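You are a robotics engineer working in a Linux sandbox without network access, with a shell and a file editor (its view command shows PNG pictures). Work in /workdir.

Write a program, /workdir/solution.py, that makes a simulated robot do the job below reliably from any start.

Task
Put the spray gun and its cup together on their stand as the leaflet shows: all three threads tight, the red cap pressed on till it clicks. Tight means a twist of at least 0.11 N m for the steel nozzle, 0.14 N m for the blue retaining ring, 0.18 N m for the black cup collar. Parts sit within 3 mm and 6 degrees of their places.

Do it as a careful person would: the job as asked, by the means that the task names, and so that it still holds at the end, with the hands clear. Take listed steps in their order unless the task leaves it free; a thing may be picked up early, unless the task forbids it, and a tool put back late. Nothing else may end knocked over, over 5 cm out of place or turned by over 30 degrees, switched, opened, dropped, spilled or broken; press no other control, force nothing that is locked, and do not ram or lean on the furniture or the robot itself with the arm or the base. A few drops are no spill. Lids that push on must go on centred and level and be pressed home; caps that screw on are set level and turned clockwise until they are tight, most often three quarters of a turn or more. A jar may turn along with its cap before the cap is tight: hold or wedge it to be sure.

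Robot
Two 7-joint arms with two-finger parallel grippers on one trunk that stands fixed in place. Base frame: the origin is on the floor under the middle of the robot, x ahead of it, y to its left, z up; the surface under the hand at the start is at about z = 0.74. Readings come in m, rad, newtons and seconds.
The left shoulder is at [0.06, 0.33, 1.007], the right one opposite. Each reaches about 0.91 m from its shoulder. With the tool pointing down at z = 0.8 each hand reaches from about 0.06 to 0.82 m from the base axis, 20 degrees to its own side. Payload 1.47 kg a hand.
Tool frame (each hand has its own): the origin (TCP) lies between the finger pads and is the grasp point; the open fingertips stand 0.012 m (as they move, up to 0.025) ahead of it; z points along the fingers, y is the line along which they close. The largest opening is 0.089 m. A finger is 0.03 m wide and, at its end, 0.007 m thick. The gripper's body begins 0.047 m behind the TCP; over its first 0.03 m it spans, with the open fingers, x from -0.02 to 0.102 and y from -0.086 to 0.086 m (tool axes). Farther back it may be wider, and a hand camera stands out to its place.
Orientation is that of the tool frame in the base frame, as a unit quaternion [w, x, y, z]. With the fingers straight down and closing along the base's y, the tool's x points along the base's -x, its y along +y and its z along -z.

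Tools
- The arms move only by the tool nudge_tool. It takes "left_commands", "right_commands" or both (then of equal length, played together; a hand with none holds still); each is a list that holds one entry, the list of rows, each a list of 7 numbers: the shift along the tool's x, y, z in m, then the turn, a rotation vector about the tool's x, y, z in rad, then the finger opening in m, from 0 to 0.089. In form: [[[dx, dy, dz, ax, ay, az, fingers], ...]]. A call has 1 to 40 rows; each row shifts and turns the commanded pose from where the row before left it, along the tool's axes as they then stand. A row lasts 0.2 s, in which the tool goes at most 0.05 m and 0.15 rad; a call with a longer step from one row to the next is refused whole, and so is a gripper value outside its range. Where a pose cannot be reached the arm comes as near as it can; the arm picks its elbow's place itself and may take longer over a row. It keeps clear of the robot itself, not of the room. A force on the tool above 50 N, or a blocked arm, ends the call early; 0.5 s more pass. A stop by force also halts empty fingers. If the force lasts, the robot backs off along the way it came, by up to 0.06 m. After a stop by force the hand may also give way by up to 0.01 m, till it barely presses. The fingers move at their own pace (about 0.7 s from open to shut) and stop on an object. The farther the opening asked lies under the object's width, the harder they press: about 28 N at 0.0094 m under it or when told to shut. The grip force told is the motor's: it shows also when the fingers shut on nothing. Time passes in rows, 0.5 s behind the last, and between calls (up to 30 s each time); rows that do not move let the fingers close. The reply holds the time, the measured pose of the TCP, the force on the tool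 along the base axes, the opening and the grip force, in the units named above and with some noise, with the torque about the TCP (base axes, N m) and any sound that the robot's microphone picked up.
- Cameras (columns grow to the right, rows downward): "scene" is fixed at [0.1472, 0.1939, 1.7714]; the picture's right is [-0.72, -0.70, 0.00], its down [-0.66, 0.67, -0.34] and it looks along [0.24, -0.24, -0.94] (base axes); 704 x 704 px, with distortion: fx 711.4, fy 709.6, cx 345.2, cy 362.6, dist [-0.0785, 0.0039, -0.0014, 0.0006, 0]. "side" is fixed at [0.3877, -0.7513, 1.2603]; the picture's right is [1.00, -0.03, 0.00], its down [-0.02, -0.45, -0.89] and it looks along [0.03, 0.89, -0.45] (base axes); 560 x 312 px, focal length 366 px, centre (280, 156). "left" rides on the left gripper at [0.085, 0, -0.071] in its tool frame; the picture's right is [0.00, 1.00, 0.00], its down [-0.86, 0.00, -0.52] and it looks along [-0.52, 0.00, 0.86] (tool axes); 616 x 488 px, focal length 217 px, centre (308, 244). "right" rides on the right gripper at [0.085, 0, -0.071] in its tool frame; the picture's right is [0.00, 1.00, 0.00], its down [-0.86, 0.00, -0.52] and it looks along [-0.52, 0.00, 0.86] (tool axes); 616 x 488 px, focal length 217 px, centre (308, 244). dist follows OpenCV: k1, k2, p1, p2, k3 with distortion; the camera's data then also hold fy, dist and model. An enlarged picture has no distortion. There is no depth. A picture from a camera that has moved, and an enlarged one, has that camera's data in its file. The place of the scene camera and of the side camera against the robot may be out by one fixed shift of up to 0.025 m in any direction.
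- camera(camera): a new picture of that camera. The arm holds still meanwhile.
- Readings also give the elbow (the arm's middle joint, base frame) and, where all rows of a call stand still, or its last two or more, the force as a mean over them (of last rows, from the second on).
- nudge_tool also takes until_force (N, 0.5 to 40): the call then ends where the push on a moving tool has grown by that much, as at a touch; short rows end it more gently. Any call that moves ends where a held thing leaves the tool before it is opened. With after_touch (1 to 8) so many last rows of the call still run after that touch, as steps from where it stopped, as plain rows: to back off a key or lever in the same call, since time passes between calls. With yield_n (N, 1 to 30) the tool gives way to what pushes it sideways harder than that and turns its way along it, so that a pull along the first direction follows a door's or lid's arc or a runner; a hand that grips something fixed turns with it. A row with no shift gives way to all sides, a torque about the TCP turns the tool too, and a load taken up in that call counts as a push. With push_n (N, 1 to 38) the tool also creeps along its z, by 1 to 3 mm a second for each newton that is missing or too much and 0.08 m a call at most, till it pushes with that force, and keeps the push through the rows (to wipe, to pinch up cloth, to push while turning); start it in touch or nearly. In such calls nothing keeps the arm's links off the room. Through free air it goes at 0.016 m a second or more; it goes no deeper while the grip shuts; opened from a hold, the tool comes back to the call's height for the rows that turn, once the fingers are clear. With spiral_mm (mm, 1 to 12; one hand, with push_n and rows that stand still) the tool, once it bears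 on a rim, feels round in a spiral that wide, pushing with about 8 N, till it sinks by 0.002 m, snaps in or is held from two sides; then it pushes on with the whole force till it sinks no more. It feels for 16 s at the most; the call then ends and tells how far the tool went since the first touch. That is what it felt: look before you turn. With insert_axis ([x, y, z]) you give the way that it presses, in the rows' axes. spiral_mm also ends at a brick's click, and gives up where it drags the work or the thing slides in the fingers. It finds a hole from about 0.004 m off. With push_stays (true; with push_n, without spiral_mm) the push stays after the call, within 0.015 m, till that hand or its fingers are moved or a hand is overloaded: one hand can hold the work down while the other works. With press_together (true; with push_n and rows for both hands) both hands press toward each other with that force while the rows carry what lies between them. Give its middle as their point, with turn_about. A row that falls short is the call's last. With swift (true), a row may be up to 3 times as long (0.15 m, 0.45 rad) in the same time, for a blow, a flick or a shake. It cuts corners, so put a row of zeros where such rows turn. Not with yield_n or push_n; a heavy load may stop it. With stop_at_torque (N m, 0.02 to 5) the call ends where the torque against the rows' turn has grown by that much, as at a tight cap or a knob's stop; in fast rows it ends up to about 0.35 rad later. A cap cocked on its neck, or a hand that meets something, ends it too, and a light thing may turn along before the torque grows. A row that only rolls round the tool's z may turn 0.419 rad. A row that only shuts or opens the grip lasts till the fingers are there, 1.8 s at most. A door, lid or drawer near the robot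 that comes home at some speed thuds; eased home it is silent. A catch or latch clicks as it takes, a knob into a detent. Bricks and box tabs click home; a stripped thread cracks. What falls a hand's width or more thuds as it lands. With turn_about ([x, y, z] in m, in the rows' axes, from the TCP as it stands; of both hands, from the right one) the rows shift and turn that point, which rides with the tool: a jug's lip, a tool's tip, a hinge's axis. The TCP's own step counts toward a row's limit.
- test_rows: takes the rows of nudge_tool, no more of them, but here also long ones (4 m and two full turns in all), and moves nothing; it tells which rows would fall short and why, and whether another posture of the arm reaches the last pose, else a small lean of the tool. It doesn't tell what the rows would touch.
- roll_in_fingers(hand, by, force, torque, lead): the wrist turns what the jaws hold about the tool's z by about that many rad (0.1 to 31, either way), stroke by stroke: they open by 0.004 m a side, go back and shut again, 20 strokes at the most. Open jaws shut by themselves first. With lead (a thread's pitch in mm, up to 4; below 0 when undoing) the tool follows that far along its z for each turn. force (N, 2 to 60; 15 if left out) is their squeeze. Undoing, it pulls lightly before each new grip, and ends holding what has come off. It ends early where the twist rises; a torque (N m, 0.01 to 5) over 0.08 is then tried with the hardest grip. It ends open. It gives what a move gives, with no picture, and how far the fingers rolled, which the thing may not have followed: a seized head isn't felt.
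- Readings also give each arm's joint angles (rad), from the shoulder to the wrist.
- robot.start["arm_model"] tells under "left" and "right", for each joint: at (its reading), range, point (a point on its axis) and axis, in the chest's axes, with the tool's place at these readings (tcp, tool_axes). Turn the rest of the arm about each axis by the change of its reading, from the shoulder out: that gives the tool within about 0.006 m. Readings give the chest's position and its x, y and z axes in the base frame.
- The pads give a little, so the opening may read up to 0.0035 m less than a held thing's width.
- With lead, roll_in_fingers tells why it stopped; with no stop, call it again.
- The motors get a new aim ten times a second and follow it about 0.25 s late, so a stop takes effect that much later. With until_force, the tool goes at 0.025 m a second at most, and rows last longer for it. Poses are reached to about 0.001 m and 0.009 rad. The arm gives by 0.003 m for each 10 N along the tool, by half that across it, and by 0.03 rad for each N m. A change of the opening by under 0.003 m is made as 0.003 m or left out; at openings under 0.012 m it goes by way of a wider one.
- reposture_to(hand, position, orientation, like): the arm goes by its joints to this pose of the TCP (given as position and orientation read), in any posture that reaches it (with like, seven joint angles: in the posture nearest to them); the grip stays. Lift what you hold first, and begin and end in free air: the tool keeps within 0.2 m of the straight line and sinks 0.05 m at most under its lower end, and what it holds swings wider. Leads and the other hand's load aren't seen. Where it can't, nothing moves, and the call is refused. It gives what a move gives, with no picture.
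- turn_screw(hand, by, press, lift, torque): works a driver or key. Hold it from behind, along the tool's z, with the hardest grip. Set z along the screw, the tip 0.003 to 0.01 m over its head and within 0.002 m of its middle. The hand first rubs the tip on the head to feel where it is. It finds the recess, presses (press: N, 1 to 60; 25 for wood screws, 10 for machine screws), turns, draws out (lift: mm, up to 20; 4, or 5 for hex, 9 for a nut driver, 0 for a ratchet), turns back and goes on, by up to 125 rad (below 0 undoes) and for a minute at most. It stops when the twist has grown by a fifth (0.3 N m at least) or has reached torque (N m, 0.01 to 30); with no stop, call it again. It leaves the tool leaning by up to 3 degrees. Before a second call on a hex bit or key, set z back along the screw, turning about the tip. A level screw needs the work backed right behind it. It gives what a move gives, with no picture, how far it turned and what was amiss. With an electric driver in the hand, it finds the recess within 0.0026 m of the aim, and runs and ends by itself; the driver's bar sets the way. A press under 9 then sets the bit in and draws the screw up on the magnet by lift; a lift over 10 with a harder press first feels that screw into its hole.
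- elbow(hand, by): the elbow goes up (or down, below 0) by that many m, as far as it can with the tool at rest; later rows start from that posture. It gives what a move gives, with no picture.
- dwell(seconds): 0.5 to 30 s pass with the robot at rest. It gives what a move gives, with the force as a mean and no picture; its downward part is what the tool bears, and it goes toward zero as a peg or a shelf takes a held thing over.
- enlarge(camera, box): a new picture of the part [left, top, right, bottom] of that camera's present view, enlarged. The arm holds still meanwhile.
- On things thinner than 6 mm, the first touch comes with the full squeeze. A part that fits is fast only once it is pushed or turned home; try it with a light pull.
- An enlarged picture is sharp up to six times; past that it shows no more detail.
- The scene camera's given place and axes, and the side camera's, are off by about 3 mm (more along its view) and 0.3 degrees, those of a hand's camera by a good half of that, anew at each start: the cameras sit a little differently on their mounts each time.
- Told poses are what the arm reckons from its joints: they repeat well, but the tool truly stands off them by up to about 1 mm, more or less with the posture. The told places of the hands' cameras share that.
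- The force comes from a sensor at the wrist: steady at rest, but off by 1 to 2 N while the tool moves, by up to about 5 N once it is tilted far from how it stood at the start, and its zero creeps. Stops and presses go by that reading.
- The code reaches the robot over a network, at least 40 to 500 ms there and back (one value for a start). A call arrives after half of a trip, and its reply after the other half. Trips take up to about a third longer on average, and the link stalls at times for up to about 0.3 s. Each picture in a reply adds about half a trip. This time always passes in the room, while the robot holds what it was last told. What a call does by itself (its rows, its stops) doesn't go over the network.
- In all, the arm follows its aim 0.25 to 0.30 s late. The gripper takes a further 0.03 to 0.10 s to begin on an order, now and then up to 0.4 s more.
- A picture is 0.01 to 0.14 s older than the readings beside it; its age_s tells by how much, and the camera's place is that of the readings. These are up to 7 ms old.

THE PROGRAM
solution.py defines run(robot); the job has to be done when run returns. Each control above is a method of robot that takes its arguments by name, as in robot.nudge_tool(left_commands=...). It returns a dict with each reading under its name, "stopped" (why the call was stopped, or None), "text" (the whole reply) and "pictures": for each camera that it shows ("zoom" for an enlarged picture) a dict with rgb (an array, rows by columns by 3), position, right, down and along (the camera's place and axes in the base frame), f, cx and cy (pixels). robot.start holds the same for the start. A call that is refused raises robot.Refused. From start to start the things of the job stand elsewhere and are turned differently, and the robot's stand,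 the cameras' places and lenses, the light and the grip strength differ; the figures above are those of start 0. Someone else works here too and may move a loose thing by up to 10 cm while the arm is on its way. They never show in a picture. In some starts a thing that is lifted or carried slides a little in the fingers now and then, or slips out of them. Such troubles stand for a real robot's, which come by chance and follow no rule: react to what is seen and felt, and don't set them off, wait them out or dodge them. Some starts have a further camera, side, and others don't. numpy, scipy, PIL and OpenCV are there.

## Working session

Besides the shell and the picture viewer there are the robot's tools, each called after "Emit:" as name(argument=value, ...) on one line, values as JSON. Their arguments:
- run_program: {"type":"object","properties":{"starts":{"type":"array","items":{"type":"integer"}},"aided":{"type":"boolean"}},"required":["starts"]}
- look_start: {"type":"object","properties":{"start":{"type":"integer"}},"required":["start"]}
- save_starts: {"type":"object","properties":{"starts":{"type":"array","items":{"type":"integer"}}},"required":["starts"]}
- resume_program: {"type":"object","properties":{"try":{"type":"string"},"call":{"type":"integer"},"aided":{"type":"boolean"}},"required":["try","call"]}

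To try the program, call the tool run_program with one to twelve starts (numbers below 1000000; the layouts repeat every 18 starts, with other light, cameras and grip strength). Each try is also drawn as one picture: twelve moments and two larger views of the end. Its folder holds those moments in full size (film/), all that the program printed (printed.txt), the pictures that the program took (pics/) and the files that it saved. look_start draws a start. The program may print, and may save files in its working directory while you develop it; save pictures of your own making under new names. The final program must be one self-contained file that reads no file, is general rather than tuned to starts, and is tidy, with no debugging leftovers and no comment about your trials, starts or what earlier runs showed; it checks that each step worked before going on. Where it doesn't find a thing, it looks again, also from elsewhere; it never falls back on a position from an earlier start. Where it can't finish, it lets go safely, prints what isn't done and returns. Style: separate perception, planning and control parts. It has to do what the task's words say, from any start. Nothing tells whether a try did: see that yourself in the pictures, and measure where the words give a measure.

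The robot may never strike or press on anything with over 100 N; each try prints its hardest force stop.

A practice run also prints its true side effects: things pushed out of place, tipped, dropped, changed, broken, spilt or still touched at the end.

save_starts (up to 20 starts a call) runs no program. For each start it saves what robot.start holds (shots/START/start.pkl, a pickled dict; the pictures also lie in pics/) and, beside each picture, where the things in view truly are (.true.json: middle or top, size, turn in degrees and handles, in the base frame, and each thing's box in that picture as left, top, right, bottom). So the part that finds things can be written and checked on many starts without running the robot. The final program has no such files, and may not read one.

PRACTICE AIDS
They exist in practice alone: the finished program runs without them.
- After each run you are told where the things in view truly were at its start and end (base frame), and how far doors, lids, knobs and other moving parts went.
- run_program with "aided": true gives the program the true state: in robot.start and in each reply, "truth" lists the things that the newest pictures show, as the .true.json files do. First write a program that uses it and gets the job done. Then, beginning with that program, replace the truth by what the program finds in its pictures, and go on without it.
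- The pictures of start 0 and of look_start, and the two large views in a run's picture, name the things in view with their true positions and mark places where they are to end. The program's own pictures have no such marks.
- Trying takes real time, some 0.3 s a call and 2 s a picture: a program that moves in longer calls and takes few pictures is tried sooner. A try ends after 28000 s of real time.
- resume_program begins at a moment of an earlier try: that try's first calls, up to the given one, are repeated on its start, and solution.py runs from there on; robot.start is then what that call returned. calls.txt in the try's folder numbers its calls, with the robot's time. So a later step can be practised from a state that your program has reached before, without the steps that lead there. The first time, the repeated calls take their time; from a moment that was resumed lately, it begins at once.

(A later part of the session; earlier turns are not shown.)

```bash
cd /workdir; cat src/d_survey.py src/d_tipped.py src/e_bench.py
```

```text
# =============================================================================
# Perception: finding the things on the bench
# =============================================================================

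BENCH_AREA = np.array([[0.24, -0.42], [0.96, 0.54]])
WOOD = np.array([150.0, 125.0, 95.0])


class Overview(View):
    """Overlapping enlargements from one place, joined and balanced so that the bench has a standard colour."""

    def __init__(self, tiles):
        focal = tiles[0].focal
        corners = np.array([(np.array([0 * t.size, t.size]) - t.centre) * focal / t.focal for t in tiles])
        centre, size = -corners[:, 0].min(axis=0), np.ptp(corners.reshape(-1, 2), axis=0).astype(int)
        canvas = np.full((size[1], size[0], 3), np.nan, np.float32)
        rays = (np.stack(np.meshgrid(*map(np.arange, size)), -1) + 0.5 - centre) / focal
        for tile in tiles:
            pixels = rays * tile.focal + tile.centre
            covered = ((pixels > 0) & (pixels < tile.size)).all(axis=-1)
            colours, before = sample(tile.rgb.astype(np.float32), pixels[covered]), canvas[covered]
            shared = ~np.isnan(before[:, 0])
            if shared.any():
                colours *= np.median((before[shared] + 1) / (colours[shared] + 1), axis=0)
            canvas[covered] = np.where(shared[:, None], before, colours)
        picture = {**tiles[0].picture, "rgb": np.nan_to_num(canvas), "f": focal, "cx": centre[0], "cy": centre[1]}
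        super().__init__(picture, tiles[0].tool, tiles[0].opening, np.zeros(6))
        self.camera = tiles[0].camera
        middle = grid_over(np.array([[0.38, -0.28], [0.68, 0.40]]), 5 * MM, BENCH).reshape(-1, 3)
        self.rgb *= WOOD / np.median(sample(self.rgb, self.project(middle[self.shows(middle)])), axis=0)
        red, green, blue = cv2.split(np.log((cv2.GaussianBlur(self.rgb, (0, 0), 1) + 8) / (WOOD + 8)))
        self.tints = np.stack([(red + green + blue) / 3, red - green, green - blue], -1).astype(np.float32)

    def tints_at(self, points):
        """Colours against wood at points in space; zero where the picture does not show them."""
        flat = points.reshape(-1, 3)
        return (sample(self.tints, self.project(flat)) * self.shows(flat)[:, None]).reshape(points.shape)

    def colour_misfit(self, part, feet):
        """How unlike the part's colour the picture is, if the part stood at these feet."""
        inside = feet[..., None, :] + part.shape.inner_points(24)
        return part.colour_misfit(sample(self.tints, self.project(inside)).mean(axis=-2))

    def likely_places(self, part, stand, covered, count=3):
        """Where colour and edges suggest that the part stands, outside the covered pixels; best first."""
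        coarse = 3 * MM
        middles = stand.outward(grid_over(BENCH_TOP, coarse, BENCH + part.perch + part.shape.height / 2)).reshape(-1, 3)
        feet = middles[sample(covered, self.project(middles)) < 0.5] - part.middle
        feet = feet[norm(self.tints_at(feet + part.shape.inner_points(1))[:, 1:]) > 0.04]
        misfits = self.colour_misfit(part, feet)
        feet, misfits = feet[misfits < 9], misfits[misfits < 9]
        fine = grid_over(np.array([[-1, -1], [1, 1]]) * coarse / 4, coarse / 2, 0).reshape(-1, 3)
        cells = np.floor(feet[:, :2] / 0.06) @ [1, 1000]
        places, scores = [np.zeros((0, 3))], [np.zeros(0)]
        for cell in np.unique(cells):
            middle = feet[cells == cell].mean(axis=0)
            places.append((feet[cells == cell][:, None] + fine).reshape(-1, 3))
            scores.append(edge_scores(self, part.shape, Pose(middle), places[-1] - middle, coarse / 2)
                          - np.repeat(misfits[cells == cell], len(fine)) / 60)
        places, scores, best = np.concatenate(places), np.concatenate(scores), []
        while len(best) < count and len(scores) and scores.max() > 0.05:
            best.append(places[np.argmax(scores)])
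            apart = norm(places - best[-1]) > part.shape.radius + 4 * MM
            places, scores = places[apart], scores[apart]
        return best


def find_plate(overviews):
    """The middle and the heading (up to a half turn) of the stand's grey plate."""
    step = 3 * MM
    points = grid_over(BENCH_AREA, step, PLATE)
    grey = np.mean([np.clip(-view.tints_at(points)[..., 2] / 0.1, 0, 1) for view in overviews], axis=0) ** 2
    offsets = grid_over(np.array([[-55, -55], [55, 55]]) * step, step, 0)
    best = (-np.inf,)
    for angle in np.radians(np.arange(0, 180, 3)):
        outside = (np.abs(offsets @ turn(UP * angle))[..., :2] - STAND_HALF_SIZE).max(axis=-1)
        inner, outer = (outside < 0) & (outside > -0.015), (outside > 0) & (outside < 0.012)
        score = cv2.filter2D(grey, -1, inner / inner.sum() - outer / outer.sum())
        best = max(best, (score.max(), angle, np.argmax(score)))
    return points.reshape(-1, 3)[best[2]], best[1]


def find_stand(overviews):
    """The stand's frame: on the floor under the gun's axis, with x towards the cup's seat."""
    middle, angle = find_plate(overviews)
    fits = []
    for towards_seat in (angle, angle + np.pi):
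        guess = Pose(middle - STAND_MIDDLE * heading(towards_seat), turn(UP * towards_seat))
        fits += [locate([view], GUN_HEAD, guess.at_height(NECK), 0.012) for view in overviews]
    best = max(fits, key=lambda fit: fit.support)
    return best.pose.at_height(0) if best.support > 0.5 else None


def calibrate(views, gun, seat):
    """A camera's error on its mount and the places of the gun and the seat, from views all round them.

    The places are roughly known; each view comes with the shape to look for. Returns None unless the views agree.
    """
    def places(values):
        neck = gun + [*values[6:8], 0]
        return {GUN_HEAD: neck, CUP_SEAT: neck + SEAT_FROM_GUN * heading(bearing + values[8]) + UP * (seat - gun)}

    def misfit(values):
        gaps = [np.cross(ray, view.corrected(values[:6]).inward(places(values)[shape])) for view, shape, ray in rays]
        return np.concatenate([np.ravel(gaps) / (0.3 * MM), values[:3] / 0.004, values[3:6] / 0.006])

    values, bearing = np.zeros(9), np.arctan2(*(seat - gun)[1::-1])
    for reach, loss in ((0.010, "soft_l1"), (0.003, "soft_l1"), (0.002, "cauchy")):
        rays = []
        for view, shape in views:
            view.camera = view.corrected(values[:6])
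            fit = locate([view], shape, Pose(places(values)[shape]), reach)
            if fit.support > 0.35:
                rays.append((view, shape, unit(view.camera.inward(fit.pose.origin))))
        if min(sum(shape is sought for _, shape, _ in rays) for sought in (GUN_HEAD, CUP_SEAT)) < 3:
            return None
        values = least_squares(misfit, values, x_scale=MM, loss=loss).x
    agreed = np.median(norm(misfit(values)[:-6].reshape(-1, 3))) < 1.5
    return (values[:6], list(places(values).values())) if agreed else None


def rated(overview, part, pose):
    """The fit of a part close to a pose; a support of 1 stands for a usual, clear sight."""
    pose = search([overview], part.shape, pose, 2 * MM)
    edges = support([overview], part.shape, pose) / part.clarity
    return Fit(pose, max(edges - overview.colour_misfit(part, pose.origin) / 50, 0))


def sightings(overviews, part, stand, covered):
    """Poses at which the overviews seem to show a part."""
    fits = []
    for finder in overviews:
        for place in finder.likely_places(part, stand, covered[finder]):
            first = rated(finder, part, Pose(place))
            ray = first.pose.outward(part.middle) - finder.camera.origin
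            on_plate = (np.abs(stand.inward(place)[:2] - [STAND_MIDDLE, 0]) < STAND_HALF_SIZE + 0.01).all()
            for rise in {0.0, -part.perch, (PLATE - BENCH) * on_plate - part.perch} if first.support > 0.45 else ():
                pose = first.pose.shifted(ray * rise / ray[2])
                second = max([max(rated(view, part, pose).support, 0.2) for view in overviews
                              if view is not finder and view.shows(pose.outward([part.middle]))], default=0.45)
                fits.append(Fit(pose, 0.6 * first.support + 0.4 * second - 0.04 * (rise != 0)))
    return fits


def find_parts(overviews, parts, stand, bodies, ruled_out):
    """Poses of those parts that the overviews show beside the known bodies; plain ones are sought first."""
    found, bodies = {}, list(bodies)
    for part in sorted(parts, key=lambda part: -np.hypot(*part.colour[1:]) * part.shape.radius):
        covered = {view: view.outlines(bodies, 0) for view in overviews}
        fits = [fit for fit in sightings(overviews, part, stand, covered) if not ruled_out(part, fit.pose.origin)]
        best = max(fits, key=lambda fit: fit.support, default=None)
        if best and best.support > 0.5:
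            found[part] = best.pose
            bodies.append(best.pose.outward(part.shape.rims()))
    return found


def find_sheets(overviews, stand, bodies):
    """Points on whatever is made of paper or card, taken to lean back like the leaflet."""
    step = 6 * MM
    points = stand.outward(grid_over(BENCH_TOP + [[0, -0.10], [0.05, 0]], step, BENCH))
    paper = np.zeros(points.shape[:2], np.uint8)
    for view in overviews:
        bright, red, yellow = np.moveaxis(view.tints_at(points), -1, 0)
        pale = (bright > -0.1) & (yellow < -0.06) & (red > -0.2) & (sample(view.outlines(bodies), view.project(points)) == 0)
        _, labels, statistics, _ = cv2.connectedComponentsWithStats(pale.astype(np.uint8))
        paper |= pale & (statistics[labels, 2:4].max(axis=-1) * step > 0.15)
    count, labels = cv2.connectedComponents(paper)
    sheets = []
    for label in range(1, count):
        sheet = np.zeros_like(paper)
        cv2.fillConvexPoly(sheet, cv2.convexHull(cv2.findNonZero((labels == label).astype(np.uint8))), 1)
        heights = np.minimum(2 * step * cv2.distanceTransform(sheet, cv2.DIST_L2, 5), 0.26)
        sheets.append((points + UP * heights[..., None])[sheet > 0])
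    return sheets


def find_clutter(overviews, stand, bodies):
    """Points on top of the low things that are neither bare bench nor one of the known bodies."""
    points = stand.outward(grid_over(BENCH_TOP, 3 * MM, BENCH + 0.012))
    bare = strange = np.zeros(points.shape[:2], bool)
    for view in overviews:
        odd = norm(view.tints_at(points)[..., 1:]) > 0.08
        bare = bare | (~odd & view.shows(points.reshape(-1, 3)).reshape(odd.shape))
        strange = strange | (odd & (sample(view.outlines(bodies, 5), view.project(points)) == 0))
    solid = cv2.morphologyEx((strange & ~bare).astype(np.uint8), cv2.MORPH_OPEN, np.ones((4, 4), np.uint8))
    return points[solid > 0] + UP * 0.004


def measure_part(views, part, guess, reach, heights, others):
    """The fit of an upright part in the last of some close views, or None; the parallax picks one of the heights."""
    pose = search(views[-1:], part.shape, guess, reach, others)
    if len(views) > 1:
        ray = pose.origin + part.middle - views[-1].camera.origin
        fits = [refine(views, part.shape, pose.shifted(ray * (z - pose.origin[2]) / ray[2]), others=others) for z in heights]
        pose = max(fits, key=lambda fit: fit.support).pose
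    fit = refine(views[-1:], part.shape, pose, others=others)
    return fit if fit.support > 0.5 * part.clarity else None


def height_on_axis(view, part, place, others):
    """By how much a part on a known axis stands above its place, and the support for that."""
    rises = np.arange(-4, 2000 * (part.entry - part.rest + 0.012)) * MM / 2
    play = grid_over(np.array([[-0.5, -0.5], [0.5, 0.5]]) * MM, 0.5 * MM, 0).reshape(-1, 3)
    best = Fit(place, 0.0)
    for band in np.array_split(rises, len(rises) // 10):
        middle = place.shifted(UP * band.mean())
        shifts = (play + (band - band.mean())[:, None, None] * UP).reshape(-1, 3)
        pose = middle.shifted(shifts[np.argmax(edge_scores(view, part.shape, middle, shifts, 0.4 * MM, others))])
        best = max(best, Fit(pose, support([view], part.shape, pose, others)), key=lambda fit: fit.support)
    return best.pose.origin[2] - place.origin[2], best.support


def horn_heading(views, cap):
    """The direction (up to a half turn) in which the air cap's two horns lie."""
    starts = np.concatenate([HORN_TOP, HORN_TOP * [-1, -1, 1]])
    ends = np.roll(starts.reshape(2, 4, 3), 1, axis=1).reshape(8, 3)
    points = starts + np.linspace(0.1, 0.9, 7)[:, None, None] * (ends - starts)
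    play = grid_over(np.array([[-1, -1], [1, 1]]) * MM, 0.2 * MM, 0).reshape(-1, 1, 1, 3)

    def score(view, pose):
        along = unit(view.project(pose.outward(ends)) - view.project(pose.outward(starts)))
        blur = np.clip(0.3 * MM * view.pixels_per_metre(cap.origin), 1, 4)
        scores = view.edge_score(view.project(pose.outward(points) + play), along[:, ::-1] * [-1, 1], blur)
        return scores.mean(axis=(1, 2)).max()

    angles = np.radians(np.arange(0, 180, 0.5))
    return max(angles, key=lambda angle: sum(score(view, Pose(cap.origin, turn(UP * angle))) for view in views))


# =============================================================================
# Perception: parts that have fallen
# =============================================================================

TINT_STEP = 2 * MM
LEVELS = BENCH + np.array([0, 0.008, 0.016])        # the bench, the stand's plate and the decks of the parts block


def bench_tints(overviews, stand, bodies):
    """A grid over the bench, and each overview's colours there; NaN where the hand or a body is in the way."""
    points = stand.outward(grid_over(BENCH_TOP, TINT_STEP, BENCH + 0.008))
    layers = []
    for view in overviews:
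        tints = view.tints_at(points)
        hidden = (tints == 0).all(axis=-1) | (sample(view.outlines(bodies), view.project(points)) > 0)
        layers.append(np.where(hidden[..., None], np.nan, tints))
    return points, np.array(layers)


def new_things(points, tints, former_tints, part, last_place):
    """Places where something has turned up that may be a lost part; the likeliest first."""
    known = np.nan_to_num([*former_tints, 0 * former_tints[0]])
    change = np.min([norm((tints - np.roll(layer, shift, (0, 1))) / [0.3, 0.07, 0.07]) for layer in known
                     for shift in ((0, 0), (1, 0), (-1, 0), (0, 1), (0, -1))], axis=0)
    evidence = np.clip(change - 0.6, 0, 1) / (1 + part.colour_misfit(tints) / 30)
    seen = np.isfinite(evidence).sum(axis=0)
    score = cv2.GaussianBlur(np.nansum(evidence, axis=0) / (1 + seen / 2), (0, 0), 0.4 * part.size / TINT_STEP)
    score /= 1 + norm((points - last_place)[..., :2]) / 0.3
    places = []
    while score.max() > 0.05:
        places.append(points.reshape(-1, 3)[np.argmax(score)])
        score[norm(points - places[-1]) < part.size + 0.015] = 0
    return places


def fit_anyhow(views, part, point, reach, others):
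    """The pose of a part that lies near a point in any attitude, from close views; None if they do not show it.

    It is the pose that explains the most edges, with a liking for those that rest low and on a known level.
    """
    shape = COILS if part is SPRING else part.shape
    edge_length = np.pi * shape.outline[:, 0].sum() + 2 * shape.height

    def total(scores, axis):
        return np.maximum(scores, -0.25).sum(axis)

    def best_shifted(middle, axes, shifts, step):
        pose, grain = Pose(middle - axes @ part.middle, axes), 0.6 * MM if part is SPRING else step
        matched = np.mean([edge_scores(view, shape, pose, shifts, grain, others, total) for view in views], axis=0)
        lowest = pose.origin[2] - shape.hang(axes)
        gaps = np.abs(lowest + shifts[:, 2:] - LEVELS).min(axis=1)
        scores = (matched * max(2 * grain, shape.radius / 8) / edge_length
                  - 0.1 * (middle[2] - lowest) / part.size - 10 * np.clip(gaps - step, 0, 4 * MM))
        return Fit(pose.shifted(shifts[np.argmax(scores)]), scores.max())

    def polished(fit, step):
        cube = np.array(list(product((-step, 0, step), repeat=3)))
        turns = [turn(way / part.size) for way in cube[cube[:, 2] == 0]]
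        for _ in range(3):
            fit = max((best_shifted(fit.pose.outward(part.middle), fit.pose.axes @ more, cube, step) for more in turns),
                      key=lambda fit: fit.support)
        return fit

    step, fits = min(part.size / 10, shape.radius / 2), []
    square = np.array([[-reach, -reach], [reach, reach]])
    shifts = np.concatenate([grid_over(square, step, rise).reshape(-1, 3) for rise in LEVELS - BENCH])
    for index, tilt in enumerate(np.arccos(np.linspace(1, 0, 300) if part.reversible else np.linspace(1, -1, 600))):
        axes = leaning(index * GOLDEN_ANGLE, tilt)
        fits.append(best_shifted(np.append(point[:2], BENCH + shape.hang(axes) + axes[2] @ part.middle), axes, shifts, step))
    for count in (20, 6, 3):
        fits.sort(key=lambda fit: -fit.support)
        unlike = [fit for index, fit in enumerate(fits)
                  if all(fit.pose.axes[:, 2] @ better.pose.axes[:, 2] < 0.97 for better in fits[:index])]
        step = max(step / 2, 0.5 * MM)
        fits = [polished(fit, step) for fit in unlike[:count]]
    best = max(fits, key=lambda fit: fit.support)
    if best.support < 0.2 or support(views, part.shape, best.pose, others) < 0.38 * part.clarity:
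        return None
    gap = min(best.pose.origin[2] - part.shape.hang(best.pose.axes) - LEVELS, key=abs)
    return best.pose.shifted(-UP * gap * (abs(gap) < 2 * MM))


# =============================================================================
# What is known of the bench
# =============================================================================

class Bench:
    """Where the stand, the parts and everything else that may be in the way are."""

    def __init__(self, stand):
        self.stand = stand
        self.loose = {}
        self.fitted = []
        self.block = None
        self.sheets, self.clutter = [], np.zeros((0, 3))
        self.grid = self.tints = self.first_tints = None
        self.searched = {part: [] for part in LEAFLET_ORDER}        # places where a close look did not show a part

    @property
    def stand_heading(self):
        return np.arctan2(*self.stand.axes[1::-1, 0])

    def home(self, name):
        return self.stand.outward([0, 0, NECK] if name == "gun" else [SEAT_FROM_GUN, 0, PLATE])

    def place_of(self, part):
        return Pose(self.home(part.home) + UP * part.rest)

    def is_on_stand(self, part):
        """Is the part fitted, or does it at least sit over its place?"""
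        over = part in self.loose and norm((self.loose[part].origin - self.home(part.home))[:2]) < 0.005
        return over or part in self.fitted

    def solids(self, without=None):
        """The round things, as (shape, pose) pairs."""
        return ([(GUN_HEAD, Pose(self.home("gun"))), (CUP_SEAT, Pose(self.home("seat")))]
                + [(part.shape, self.place_of(part)) for part in self.fitted if part is not without]
                + [(part.shape, pose) for part, pose in self.loose.items() if part is not without])

    def solids_near(self, point, without=None, distance=0.09):
        return [(shape, pose) for shape, pose in self.solids(without) if norm((pose.origin - point)[:2]) < distance]

    def bodies(self, without=None):
        """The stand and the parts as convex bodies, the stand's plate first."""
        return ([self.stand.outward(box_points(box)) for box in STAND_BOXES]
                + [pose.outward(shape.rims()) for shape, pose in self.solids(without)])

    def obstacles(self, without=None):
        """Points on top of all that stands on the bench."""
        low = [self.clutter]
        if self.block:
            beside = (np.abs(self.block.inward(self.clutter)[:, :2] - [-0.050, 0]) > [0.085, 0.03]).any(axis=1)
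            low = [self.clutter[beside]] + [self.block.outward(box_points(box)) for box in BLOCK_BOXES]
        return np.concatenate(self.bodies(without) + self.sheets + low)

    def surface_at(self, point):
        """The height of the bench, the stand's plate or the parts block at a point."""
        tops = [high[2] for frame, boxes in ((self.stand, STAND_BOXES[:1]), (self.block, BLOCK_BOXES)) if frame
                for low, high in boxes if ((low < frame.inward(point)) & (frame.inward(point) < high))[:2].all()]
        return max(tops, default=BENCH)

    def top_at(self, home):
        """The height of what has been put together at the gun or in the seat."""
        return max(pose.origin[2] + shape.height for shape, pose in self.solids_near(self.home(home), distance=2 * MM))

    def survey(self, overviews, parts):
        """Find these parts and all else that stands about; a hidden part keeps its last place."""
        last_seen = {part: self.loose.pop(part) for part in parts if part in self.loose
                     and all(rated(view, part, self.loose[part]).support < 0.7 for view in overviews)}
        printed = [sheet * [1, 1, 0] + UP * BENCH for sheet in find_sheets(overviews, self.stand, self.bodies())]
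        missing = [part for part in parts if part not in self.loose]
        found = find_parts(overviews, missing, self.stand, self.bodies()[1:] + printed, self.ruled_out)
        self.loose.update({**last_seen, **found})
        self.sheets = find_sheets(overviews, self.stand, self.bodies())
        self.clutter = find_clutter(overviews, self.stand, self.bodies())
        tall = [body for body in self.bodies() if body[:, 2].max() > PLATE + 0.015]
        low = [pose.outward(part.shape.rims()) for part, pose in self.loose.items()]
        self.grid, self.tints = bench_tints(overviews, self.stand, tall + low)
        if self.first_tints is None:
            self.first_tints = self.tints
        if NEEDLE in self.loose and GASKET in self.loose:
            way = self.loose[GASKET].origin - self.loose[NEEDLE].origin
            if abs(norm(way[:2]) - NEEDLE_FROM_GASKET) < 0.008:
                self.block = Pose(self.loose[GASKET].origin * [1, 1, 0], turn(UP * np.arctan2(way[1], way[0])))

    def ruled_out(self, part, point):
        return any(norm((point - place)[:2]) < 0.012 for place in self.searched[part])

    def places_to_search(self, part, last_place):
        """The likeliest places where something has turned up that may be a lost part, and then its last place."""
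        places = new_things(self.grid, self.tints, self.first_tints, part, last_place)
        places = sorted(places, key=lambda place: self.ruled_out(part, place))[:3]
        return places + [last_place] * (not self.ruled_out(part, last_place))

    def heights_for(self, part, foot):
        """The heights at which a part may stand that is seen about at a foot."""
        surface = self.surface_at(foot)
        return {surface, foot[2], BENCH + part.perch} if part.perch else {surface, max(foot[2], surface)}

    def standing(self, part, point):
        """The pose of a part that stands with its foot about at a point."""
        level = min(self.surface_at(point), BENCH + part.perch, key=lambda z: abs(z - point[2]))
        return Pose(point).at_height(level if abs(level - point[2]) < 3 * MM else point[2])

    def forget_clutter(self, point, radius):
        self.clutter = self.clutter[norm((self.clutter - point)[:, :2]) > radius]
```

```bash
cd /workdir; cat src/g_reach.py src/h_grasp.py src/i_righting.py
```

```text
# =============================================================================
# Planning: what an arm can reach
# =============================================================================

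WIDE_OPEN = 0.089
STEEP_LEAN = 0.6


def tool_axes(camera_heading, lean=np.zeros(3)):
    """A hand that points down with its camera towards a heading, then leant by a rotation vector."""
    return turn(lean) @ turn(UP * (camera_heading - np.pi)) @ TOOL_DOWN


def heading_and_lean(axes):
    axis = np.cross(-UP, axes[:, 2])
    lean = unit(axis) * np.arctan2(norm(axis), -axes[2, 2])
    camera_side = turn(-lean) @ axes[:, 0]
    return np.arctan2(camera_side[1], camera_side[0]), lean


class Reach:
    """An arm's workspace. Its wrist's roll runs from 0 to 2 pi; at both ends the camera faces the shoulder."""

    ROLL_MARGIN = 0.4

    def __init__(self, side, model, chest):
        joints = np.array(model["point"])
        self.side = side
        self.shoulder = joints[0] + chest
        self.span = norm(joints[3] - joints[0]) + norm(joints[4] - joints[3]) - 0.012
        wrist = (np.array(model["tool_axes"]) @ (joints[4] - model["tcp"]))
        self.wrist_back, self.wrist_aside = abs(wrist[2]), norm(wrist[:2])

    def bearing(self, point):
        return np.arctan2(*(point - self.shoulder)[1::-1])

    def spare(self, pose):
        """How much farther the arm could stretch at this pose."""
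        way = pose.inward(self.shoulder) + [0, 0, self.wrist_back]
        return self.span - np.hypot(norm(way[:2]) - self.wrist_aside, way[2])

    def drawn_in(self, pose):
        """The pose, drawn level towards the shoulder as far as needed to be in reach."""
        for _ in range(3):
            pose = pose.shifted(heading(self.bearing(pose.origin)) * min(self.spare(pose), 0))
        return pose

    def roll_of(self, pose):
        return (self.bearing(pose.origin) + np.pi - heading_and_lean(pose.axes)[0]) % (2 * np.pi)

    def roll_towards(self, goal, present):
        """The roll at a goal; just past the nominal end of the range, the wrist stays on its present side."""
        roll = self.roll_of(goal)
        near = present + wrap(roll - present)
        return near if -0.15 < near < 2 * np.pi + 0.15 else roll

    def pose(self, point, roll, lean=np.zeros(3)):
        return Pose(point, tool_axes(self.bearing(np.asarray(point)) + np.pi - roll, lean))

    def posture(self, pose):
        """Joint angles near to those that reach a pose with the elbow up."""
        sign = 1 if self.side == "right" else -1
        roll = self.roll_of(pose)
        return [sign * self.bearing(pose.origin), 0, 0, 1.6, 0, 1.4 + pose.tilt * np.cos(roll), sign * (roll - np.pi)]

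    def between(self, start, start_roll, goal, step):
        """Poses on the straight line from one pose to the next, a row apart."""
        goal_roll = self.roll_towards(goal, start_roll)
        start_lean, goal_lean = heading_and_lean(start.axes)[1], heading_and_lean(goal.axes)[1]
        swing = self.bearing(goal.origin) - self.bearing(start.origin) - (goal_roll - start_roll)
        count = int(max(norm(goal.origin - start.origin) / step,
                        (abs(swing) + norm(goal_lean - start_lean)) / 0.12)) + 1
        first = heading_and_lean(start.axes)[0]
        return [Pose(start.origin + share * (goal.origin - start.origin),
                     tool_axes(first + share * swing, start_lean + share * (goal_lean - start_lean)))
                for share in np.arange(1, count + 1) / count]


# =============================================================================
# Planning: how to take a part and how to put it down
# =============================================================================

TRAVEL = 0.932          # nothing that is carried hangs lower than this
FINGER_GAP = 0.005
PAD_HALF_WIDTH = 0.015
SQUEEZE = 0.006         # by which the fingers are asked to close on a part
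ROLLS = np.linspace(Reach.ROLL_MARGIN, 2 * np.pi - Reach.ROLL_MARGIN, 25)


def clearance(tool, boxes, obstacles):
    """The least distance of the obstacles from boxes that are brought in along the tool's axis."""
    points = tool.inward(obstacles)[:, None]
    outside = np.maximum(np.maximum(boxes[:, 0] - [0, 0, 1] - points, points - boxes[:, 1]), 0)
    return float(norm(outside).min(initial=1.0))


def nearby(obstacles, point, above):
    """The obstacles that a hand working at a point could meet."""
    distance, height = norm((obstacles - point)[:, :2]), obstacles[:, 2] - point[2]
    return obstacles[(obstacles[:, 2] > above) & (distance < np.clip(0.075 + 3 * height, 0.075, 0.2))]


@dataclass
class Grasp:
    """A hand's way to a part that stands upright: from the gate by the near pose to the pose that holds it."""

    reach: Reach
    axes: np.ndarray
    aside: float            # of the part's axis from the middle of the pads
    part: Part
    tips: float             # height of the fingertips over the part's foot

    @property
    def lean(self):
        return Pose(np.zeros(3), self.axes).tilt

    @property
    def opening(self):
        return self.part.width + 2 * FINGER_GAP

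    @property
    def pad_height(self):
        """Height of the pads' ends over the foot, at the part's axis; their low corners must clear what is below."""
        slope = self.axes[2, 0]
        return max(self.tips, min(self.tips, self.part.ledge) + self.aside * slope + PAD_HALF_WIDTH * abs(slope))

    def holding(self, foot):
        in_hand = [self.aside, 0, fingertip_lead(self.part.width)]
        return Pose(foot + UP * self.pad_height - self.axes @ in_hand, self.axes)

    def near(self, foot):
        rise = self.part.shape.height - self.tips + 0.016
        return self.holding(foot).shifted(-self.axes[:, 2] * rise)

    def gate(self, foot):
        return self.reach.drawn_in(self.holding(foot).shifted(-self.axes[:, 2] * (TRAVEL - foot[2]) / np.cos(self.lean)))

    def room(self, foot, obstacles):
        """How far the hand, and the part on its way up, stay from the obstacles."""
        hand = np.concatenate([hand_boxes(self.opening), hand_boxes(self.part.width)[:2]])
        near, gate = self.near(foot), self.gate(foot)
        gaps = [clearance(self.holding(foot), hand, obstacles)]
        if self.lean > 0 or norm((gate.origin - near.origin)[:2]) > MM:
            load = self.holding(foot).inward(foot) + np.array([[-1, -1, -1], [1, 1, 0]]) * self.part.shape.radius
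            gaps += [clearance(near.shifted(share * (gate.origin - near.origin)), np.append(hand, [load], 0), obstacles)
                     for share in (0.2, 0.4, 0.6)]
        return min(gaps)


def plan_grasp(part, foot, home, obstacles, reaches, rolls, upright_only=False):
    """The best way to take a part that stands at a foot; None if there is none.

    Best is an upright hand that also reaches the part's home, then room to spare, then little turning of the wrist.
    """
    perched = part.perch > 0 and abs(foot[2] - BENCH - part.perch) < MM
    tips = part.tips if perched else max(part.tips, -0.4 * MM)
    obstacles = nearby(obstacles, foot, foot[2] + (tips - 2 * MM if tips < -MM else 2 * MM))
    serves = [reach.spare(reach.pose(home + UP * (part.entry + part.tips + 0.045), np.pi)) > 0 for reach in reaches]
    best, least = None, np.inf
    for lean in np.radians([0] if upright_only else [0, 7, -7, 14, -14, 21, -21, 28, -28]):
        for aside in (0, 0.005, -0.005, -0.012 * np.sign(lean))[:4 if lean else 1 if part.twist else 3]:
            for reach, present, served in zip(reaches, rolls, serves):
                for roll in ROLLS if served or not upright_only else ():
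                    upright = reach.pose(foot, roll).axes
                    grasp = Grasp(reach, turn(upright[:, 1] * lean) @ upright, aside, part, tips)
                    cost = (6 * (lean != 0 or not served) + 8 * abs(lean) + 200 * abs(aside)
                            + 0.15 * abs(roll - present) + 6 * norm((foot - reach.shoulder)[:2]))
                    if cost + 1.5 >= least or grasp.pad_height > part.grip_top - 1.6 * MM:
                        continue
                    if min(reach.spare(grasp.holding(foot)), reach.spare(grasp.near(foot))) < 0:
                        continue
                    room = grasp.room(foot, obstacles)
                    cost += 0.03 / np.clip(room, MM / 10, 0.02)
                    if room > 2.5 * MM and cost < least:
                        best, least = grasp, cost
    return best


def plan_placing(part, held, foot, obstacles, reach, present, rise, sweep=0.0, headings=np.arange(0, 6.28, 0.2)):
    """The pose in which to bring a part (held at a pose in the hand) down by a rise to a foot; None if there is none.

    The hand must also be free to turn it on, clockwise, through a sweep.
    """
    obstacles = nearby(obstacles[norm((obstacles - foot)[:, :2]) > 0.033], foot, foot[2])
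    hand, best, least = hand_boxes(part.width + 2 * FINGER_GAP), None, np.inf
    for angle in headings:
        poses = [Pose(foot, turn(UP * (angle - more))) for more in np.arange(0, sweep + 0.1, 0.2)]
        tools = [pose * held.inverse() for pose in poses]
        roll = reach.roll_of(tools[0])
        if ROLLS[0] <= roll <= ROLLS[-1] - sweep and reach.spare(tools[0].shifted(UP * rise)) > 0:
            room = min(clearance(tool, hand, obstacles) for tool in tools)
            cost = 0.15 * abs(roll - present) + 0.03 / np.clip(room, MM / 10, 0.02) + 5 * tools[0].tilt
            if room > 2.5 * MM and cost < least:
                best, least = poses[0], cost
    return best


def free_spots(part, bench, reach):
    """Places on the bench that an arm reaches with an upright hand, the roomiest first."""
    spots = bench.stand.outward(grid_over(BENCH_TOP + [[0.06], [-0.06]], 0.02, BENCH)).reshape(-1, 3)
    spots = spots[(norm((spots - reach.shoulder)[:, :2]) < 0.68) & (spots[:, 0] > 0.32)]
    room = cKDTree(bench.obstacles(part)[:, :2]).query(spots[:, :2])[0] - part.size
    order = np.argsort(0.05 * norm(spots - bench.home(part.home)) - np.minimum(room, 0.05))
    return spots[order][room[order] > 0.015]


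def plan_cup_hold(stand, seat):
    """The hand's pose that holds the cup by its wall: across the stand, from the robot's side, nearly level."""
    across = stand.axes[:, 1] * np.sign(stand.axes[:, 1] @ seat)
    upright = tool_axes(np.arctan2(across[1], across[0]))
    axes = turn(upright[:, 1] * np.radians(70)) @ upright
    return Pose(seat + UP * 0.034 - axes[:, 2] * 0.017, axes)


def plan_collar_hold(cup_hold, collar, turned):
    """The other hand's pose on the collar, leaning away from the hand at the cup and turned clockwise by an angle."""
    upright = tool_axes(heading_and_lean(cup_hold.axes)[0] - turned)
    axes = turn(upright[:, 1] * np.radians(-15)) @ upright
    return Pose(collar + UP * (COLLAR.tips + 0.003) - axes[:, 2] * fingertip_lead(COLLAR.width), axes)


# =============================================================================
# Planning: how to stand a fallen part up again
# =============================================================================

FOREARM_BOX = np.array([[(-0.050, -0.055, -0.330), (0.050, 0.055, -0.230)]])


@dataclass
class Release:
    """How a hand lets go of a part over a level surface."""

    lean: float             # of the hand, towards its camera's side
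    height: float           # of the TCP over the surface
    opening: float
    stands: bool            # or else it is left lying on its side
    cost: float


@dataclass
class Pinch:
    """A hold on a part in any attitude."""

    held: Pose              # the part's pose in the tool's frame
    width: float
    cost: float

    @property
    def opening(self):
        return self.width + 0.008


def hand_depth(openings, ups):
    """How far the hand reaches below the TCP, against each of some upward directions; its body gets a margin."""
    depths = [(-box_corners(hand_boxes(opening)) @ np.transpose(ups)).max(axis=1) for opening in openings]
    return np.max([np.maximum(depth.max(axis=0), depth[4:].max(axis=0, initial=0) + 0.004) for depth in depths], axis=0)


@lru_cache(maxsize=None)
def leans_and_depths(width):
    """The leans at which a hand may let go, the upward direction in its frame at each, and its depth."""
    leans = np.radians(np.arange(-35, 81))
    ups = np.stack([np.sin(leans), 0 * leans, -np.cos(leans)], 1)
    return leans, ups, hand_depth([width, width + 2 * FINGER_GAP], ups) + 0.5 * MM


def plan_release(part, held, width):
    """The best lean for setting down a part that is held at a pose: so that it stands or, failing that, lies."""
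    leans, ups, hand_depths = leans_and_depths(round(width, 4))
    cosines = ups @ held.axes[:, 2]
    tilts = np.arccos(np.clip(np.abs(cosines) if part.reversible else cosines, -1, 1))
    depths = (part.shape.outline @ [np.sqrt(np.maximum(1 - cosines ** 2, 0)), -cosines]).max(axis=0) - ups @ held.origin
    drops = np.maximum(hand_depths - depths, 0)
    risks = tilts / part.tipping_angle + drops / (2 * part.shape.radius)
    costs = np.where(risks < 0.8, 4 * risks, 5 + 3 * np.abs(tilts - np.pi / 2) + drops / 0.01) + 0.5 * np.abs(leans)
    best = np.argmin(costs)
    opening = min(max(width, 2 * part.shape.radius) + 2 * FINGER_GAP, WIDE_OPEN)
    return Release(leans[best], max(depths[best], hand_depths[best]), opening, risks[best] < 0.8, costs[best])


@lru_cache(maxsize=None)
def pinches(part):
    """The sound holds on a part, across its axis or by its ends; those that serve best to stand it up come first."""
    def inset(points):
        return np.minimum(PAD_HALF_WIDTH - np.abs(points[..., 0]), -points[..., 2])

    def add(held, width, bite):
        if bite > 2.4 * MM and 0.008 < width < WIDE_OPEN - 0.008:
            held = held.shifted([0, 0, fingertip_lead(width)])
            found.append(Pinch(held, width, plan_release(part, held, width).cost + 0.006 / bite))

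    found, skin = [], part.shape.skin(1500)
    radii, heights = part.shape.profile[:, ::10].reshape(-1, 2).T
    axis, length = heights[:, None] * UP, part.shape.height + part.horns
    for aside, depth in product(np.arange(-24, 25, 2) * MM, np.arange(-14, 22, 1.5) * MM):
        middle = np.array([aside, 0, -depth])
        for angle in np.radians(np.arange(0, 360, 7.5)):
            held = Pose(middle, turn([0, angle, 0])) * Pose(-part.middle)
            radius = np.abs(skin[inset(held.outward(skin)) > -1.5 * MM, 1]).max(initial=0)
            widest = np.abs(radii - radius - 0.1 * MM) < 0.2 * MM
            add(held, 2 * radius, inset(held.outward(axis[widest])).max(initial=0))
        for angle in (np.pi / 2, -np.pi / 2):
            add(Pose(middle, turn([angle, 0, 0])) * Pose(-UP * length / 2), length, inset(middle))
    return sorted(found, key=lambda pinch: pinch.cost)


def way_up(tool):
    """The steepest direction in which the fingers can leave what stands between them."""
    return unit(UP - tool.axes[:, 1] * tool.axes[2, 1])


def headroom(tool, boxes, obstacles, least=0.0):
    """The least distance of the obstacles from boxes on the tool as it comes down; the search ends below least."""
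    room = 1.0
    for rise in (0, 0.007, 0.015, 0.03, 0.06, 0.10, 0.15):
        room = min(room, clearance(tool.shifted(way_up(tool) * rise), boxes, obstacles))
        if room < least:
            break
    return room


def plan_pinch(part, pose, obstacles, reaches):
    """The best hold on a fallen part, as (reach, the tool's pose, pinch); None if there is none."""
    floor, middle = pose.origin[2] - part.shape.hang(pose.axes), pose.outward(part.middle)
    obstacles = nearby(obstacles, np.append(middle[:2], floor), floor + 2 * MM)
    axes = [pose.axes[:, 2], -pose.axes[:, 2]] if part.reversible else [pose.axes[:, 2]]
    frames = np.array([leaning(np.arctan2(y, x), np.arccos(np.clip(z, -1, 1))) @ turn(UP * spin)
                       for x, y, z in axes for spin in np.radians(np.arange(0, 360, 15))])
    best, least = None, np.inf
    for pinch in pinches(part):
        if pinch.cost + 0.5 > least:
            break
        ups = frames[:, 2] @ pinch.held.axes.T
        usable = (ups[:, 2] < -np.cos(np.radians(42))) & (np.abs(ups[:, 1]) < np.sin(np.radians(32)))
        if not usable.any():
            continue
        for frame, up, depth in zip(frames[usable], ups[usable], hand_depth([pinch.width], ups[usable])):
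            tool = Pose(middle - frame @ part.middle, frame) * pinch.held.inverse()
            if tool.origin[2] - depth < floor + 0.3 * MM:
                continue
            for reach in reaches:
                cost = pinch.cost + tool.tilt ** 2 + 3 * abs(up[1]) + 2 * norm((middle - reach.shoulder)[:2])
                in_reach = min(reach.spare(tool), reach.spare(tool.shifted(UP * 0.04))) > 0
                if cost + 0.5 < least and in_reach and ROLLS[0] < reach.roll_of(tool) < ROLLS[-1]:
                    room = headroom(tool, hand_boxes(pinch.opening), obstacles, 1.5 * MM)
                    cost += 0.005 / np.clip(room, MM / 10, 0.01)
                    if room > 1.5 * MM and cost < least:
                        best, least = (reach, tool, pinch), cost
    return best


def plan_setting_down(part, held, release, spot, obstacles, reach, present):
    """The tool's pose that lets go of a part at a spot on the bench; None if there is none.

    A hand that leans far has to point away from its shoulder, and its wrist must not come close to that.
    """
    boxes = np.concatenate([hand_boxes(release.opening), FOREARM_BOX])
    obstacles = obstacles[norm((obstacles - spot)[:, :2]) < 0.4]
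    steep = release.lean > STEEP_LEAN
    for roll in np.pi + np.array([0, -0.25, 0.25]) if steep else sorted(ROLLS, key=lambda roll: abs(roll - present)):
        upright = reach.pose(spot, roll).axes
        axes = turn(upright[:, 1] * release.lean) @ upright
        tool = Pose(spot - axes @ held.outward(part.middle), axes).at_height(BENCH + release.height)
        wrist = tool.outward([0, 0, -reach.wrist_back])
        if (norm((wrist - reach.shoulder)[:2]) > 0.28 and reach.spare(tool.shifted(UP * 0.04)) > 0
                and headroom(tool, boxes, obstacles, 0.008) > 0.008):
            return tool
    return None
```

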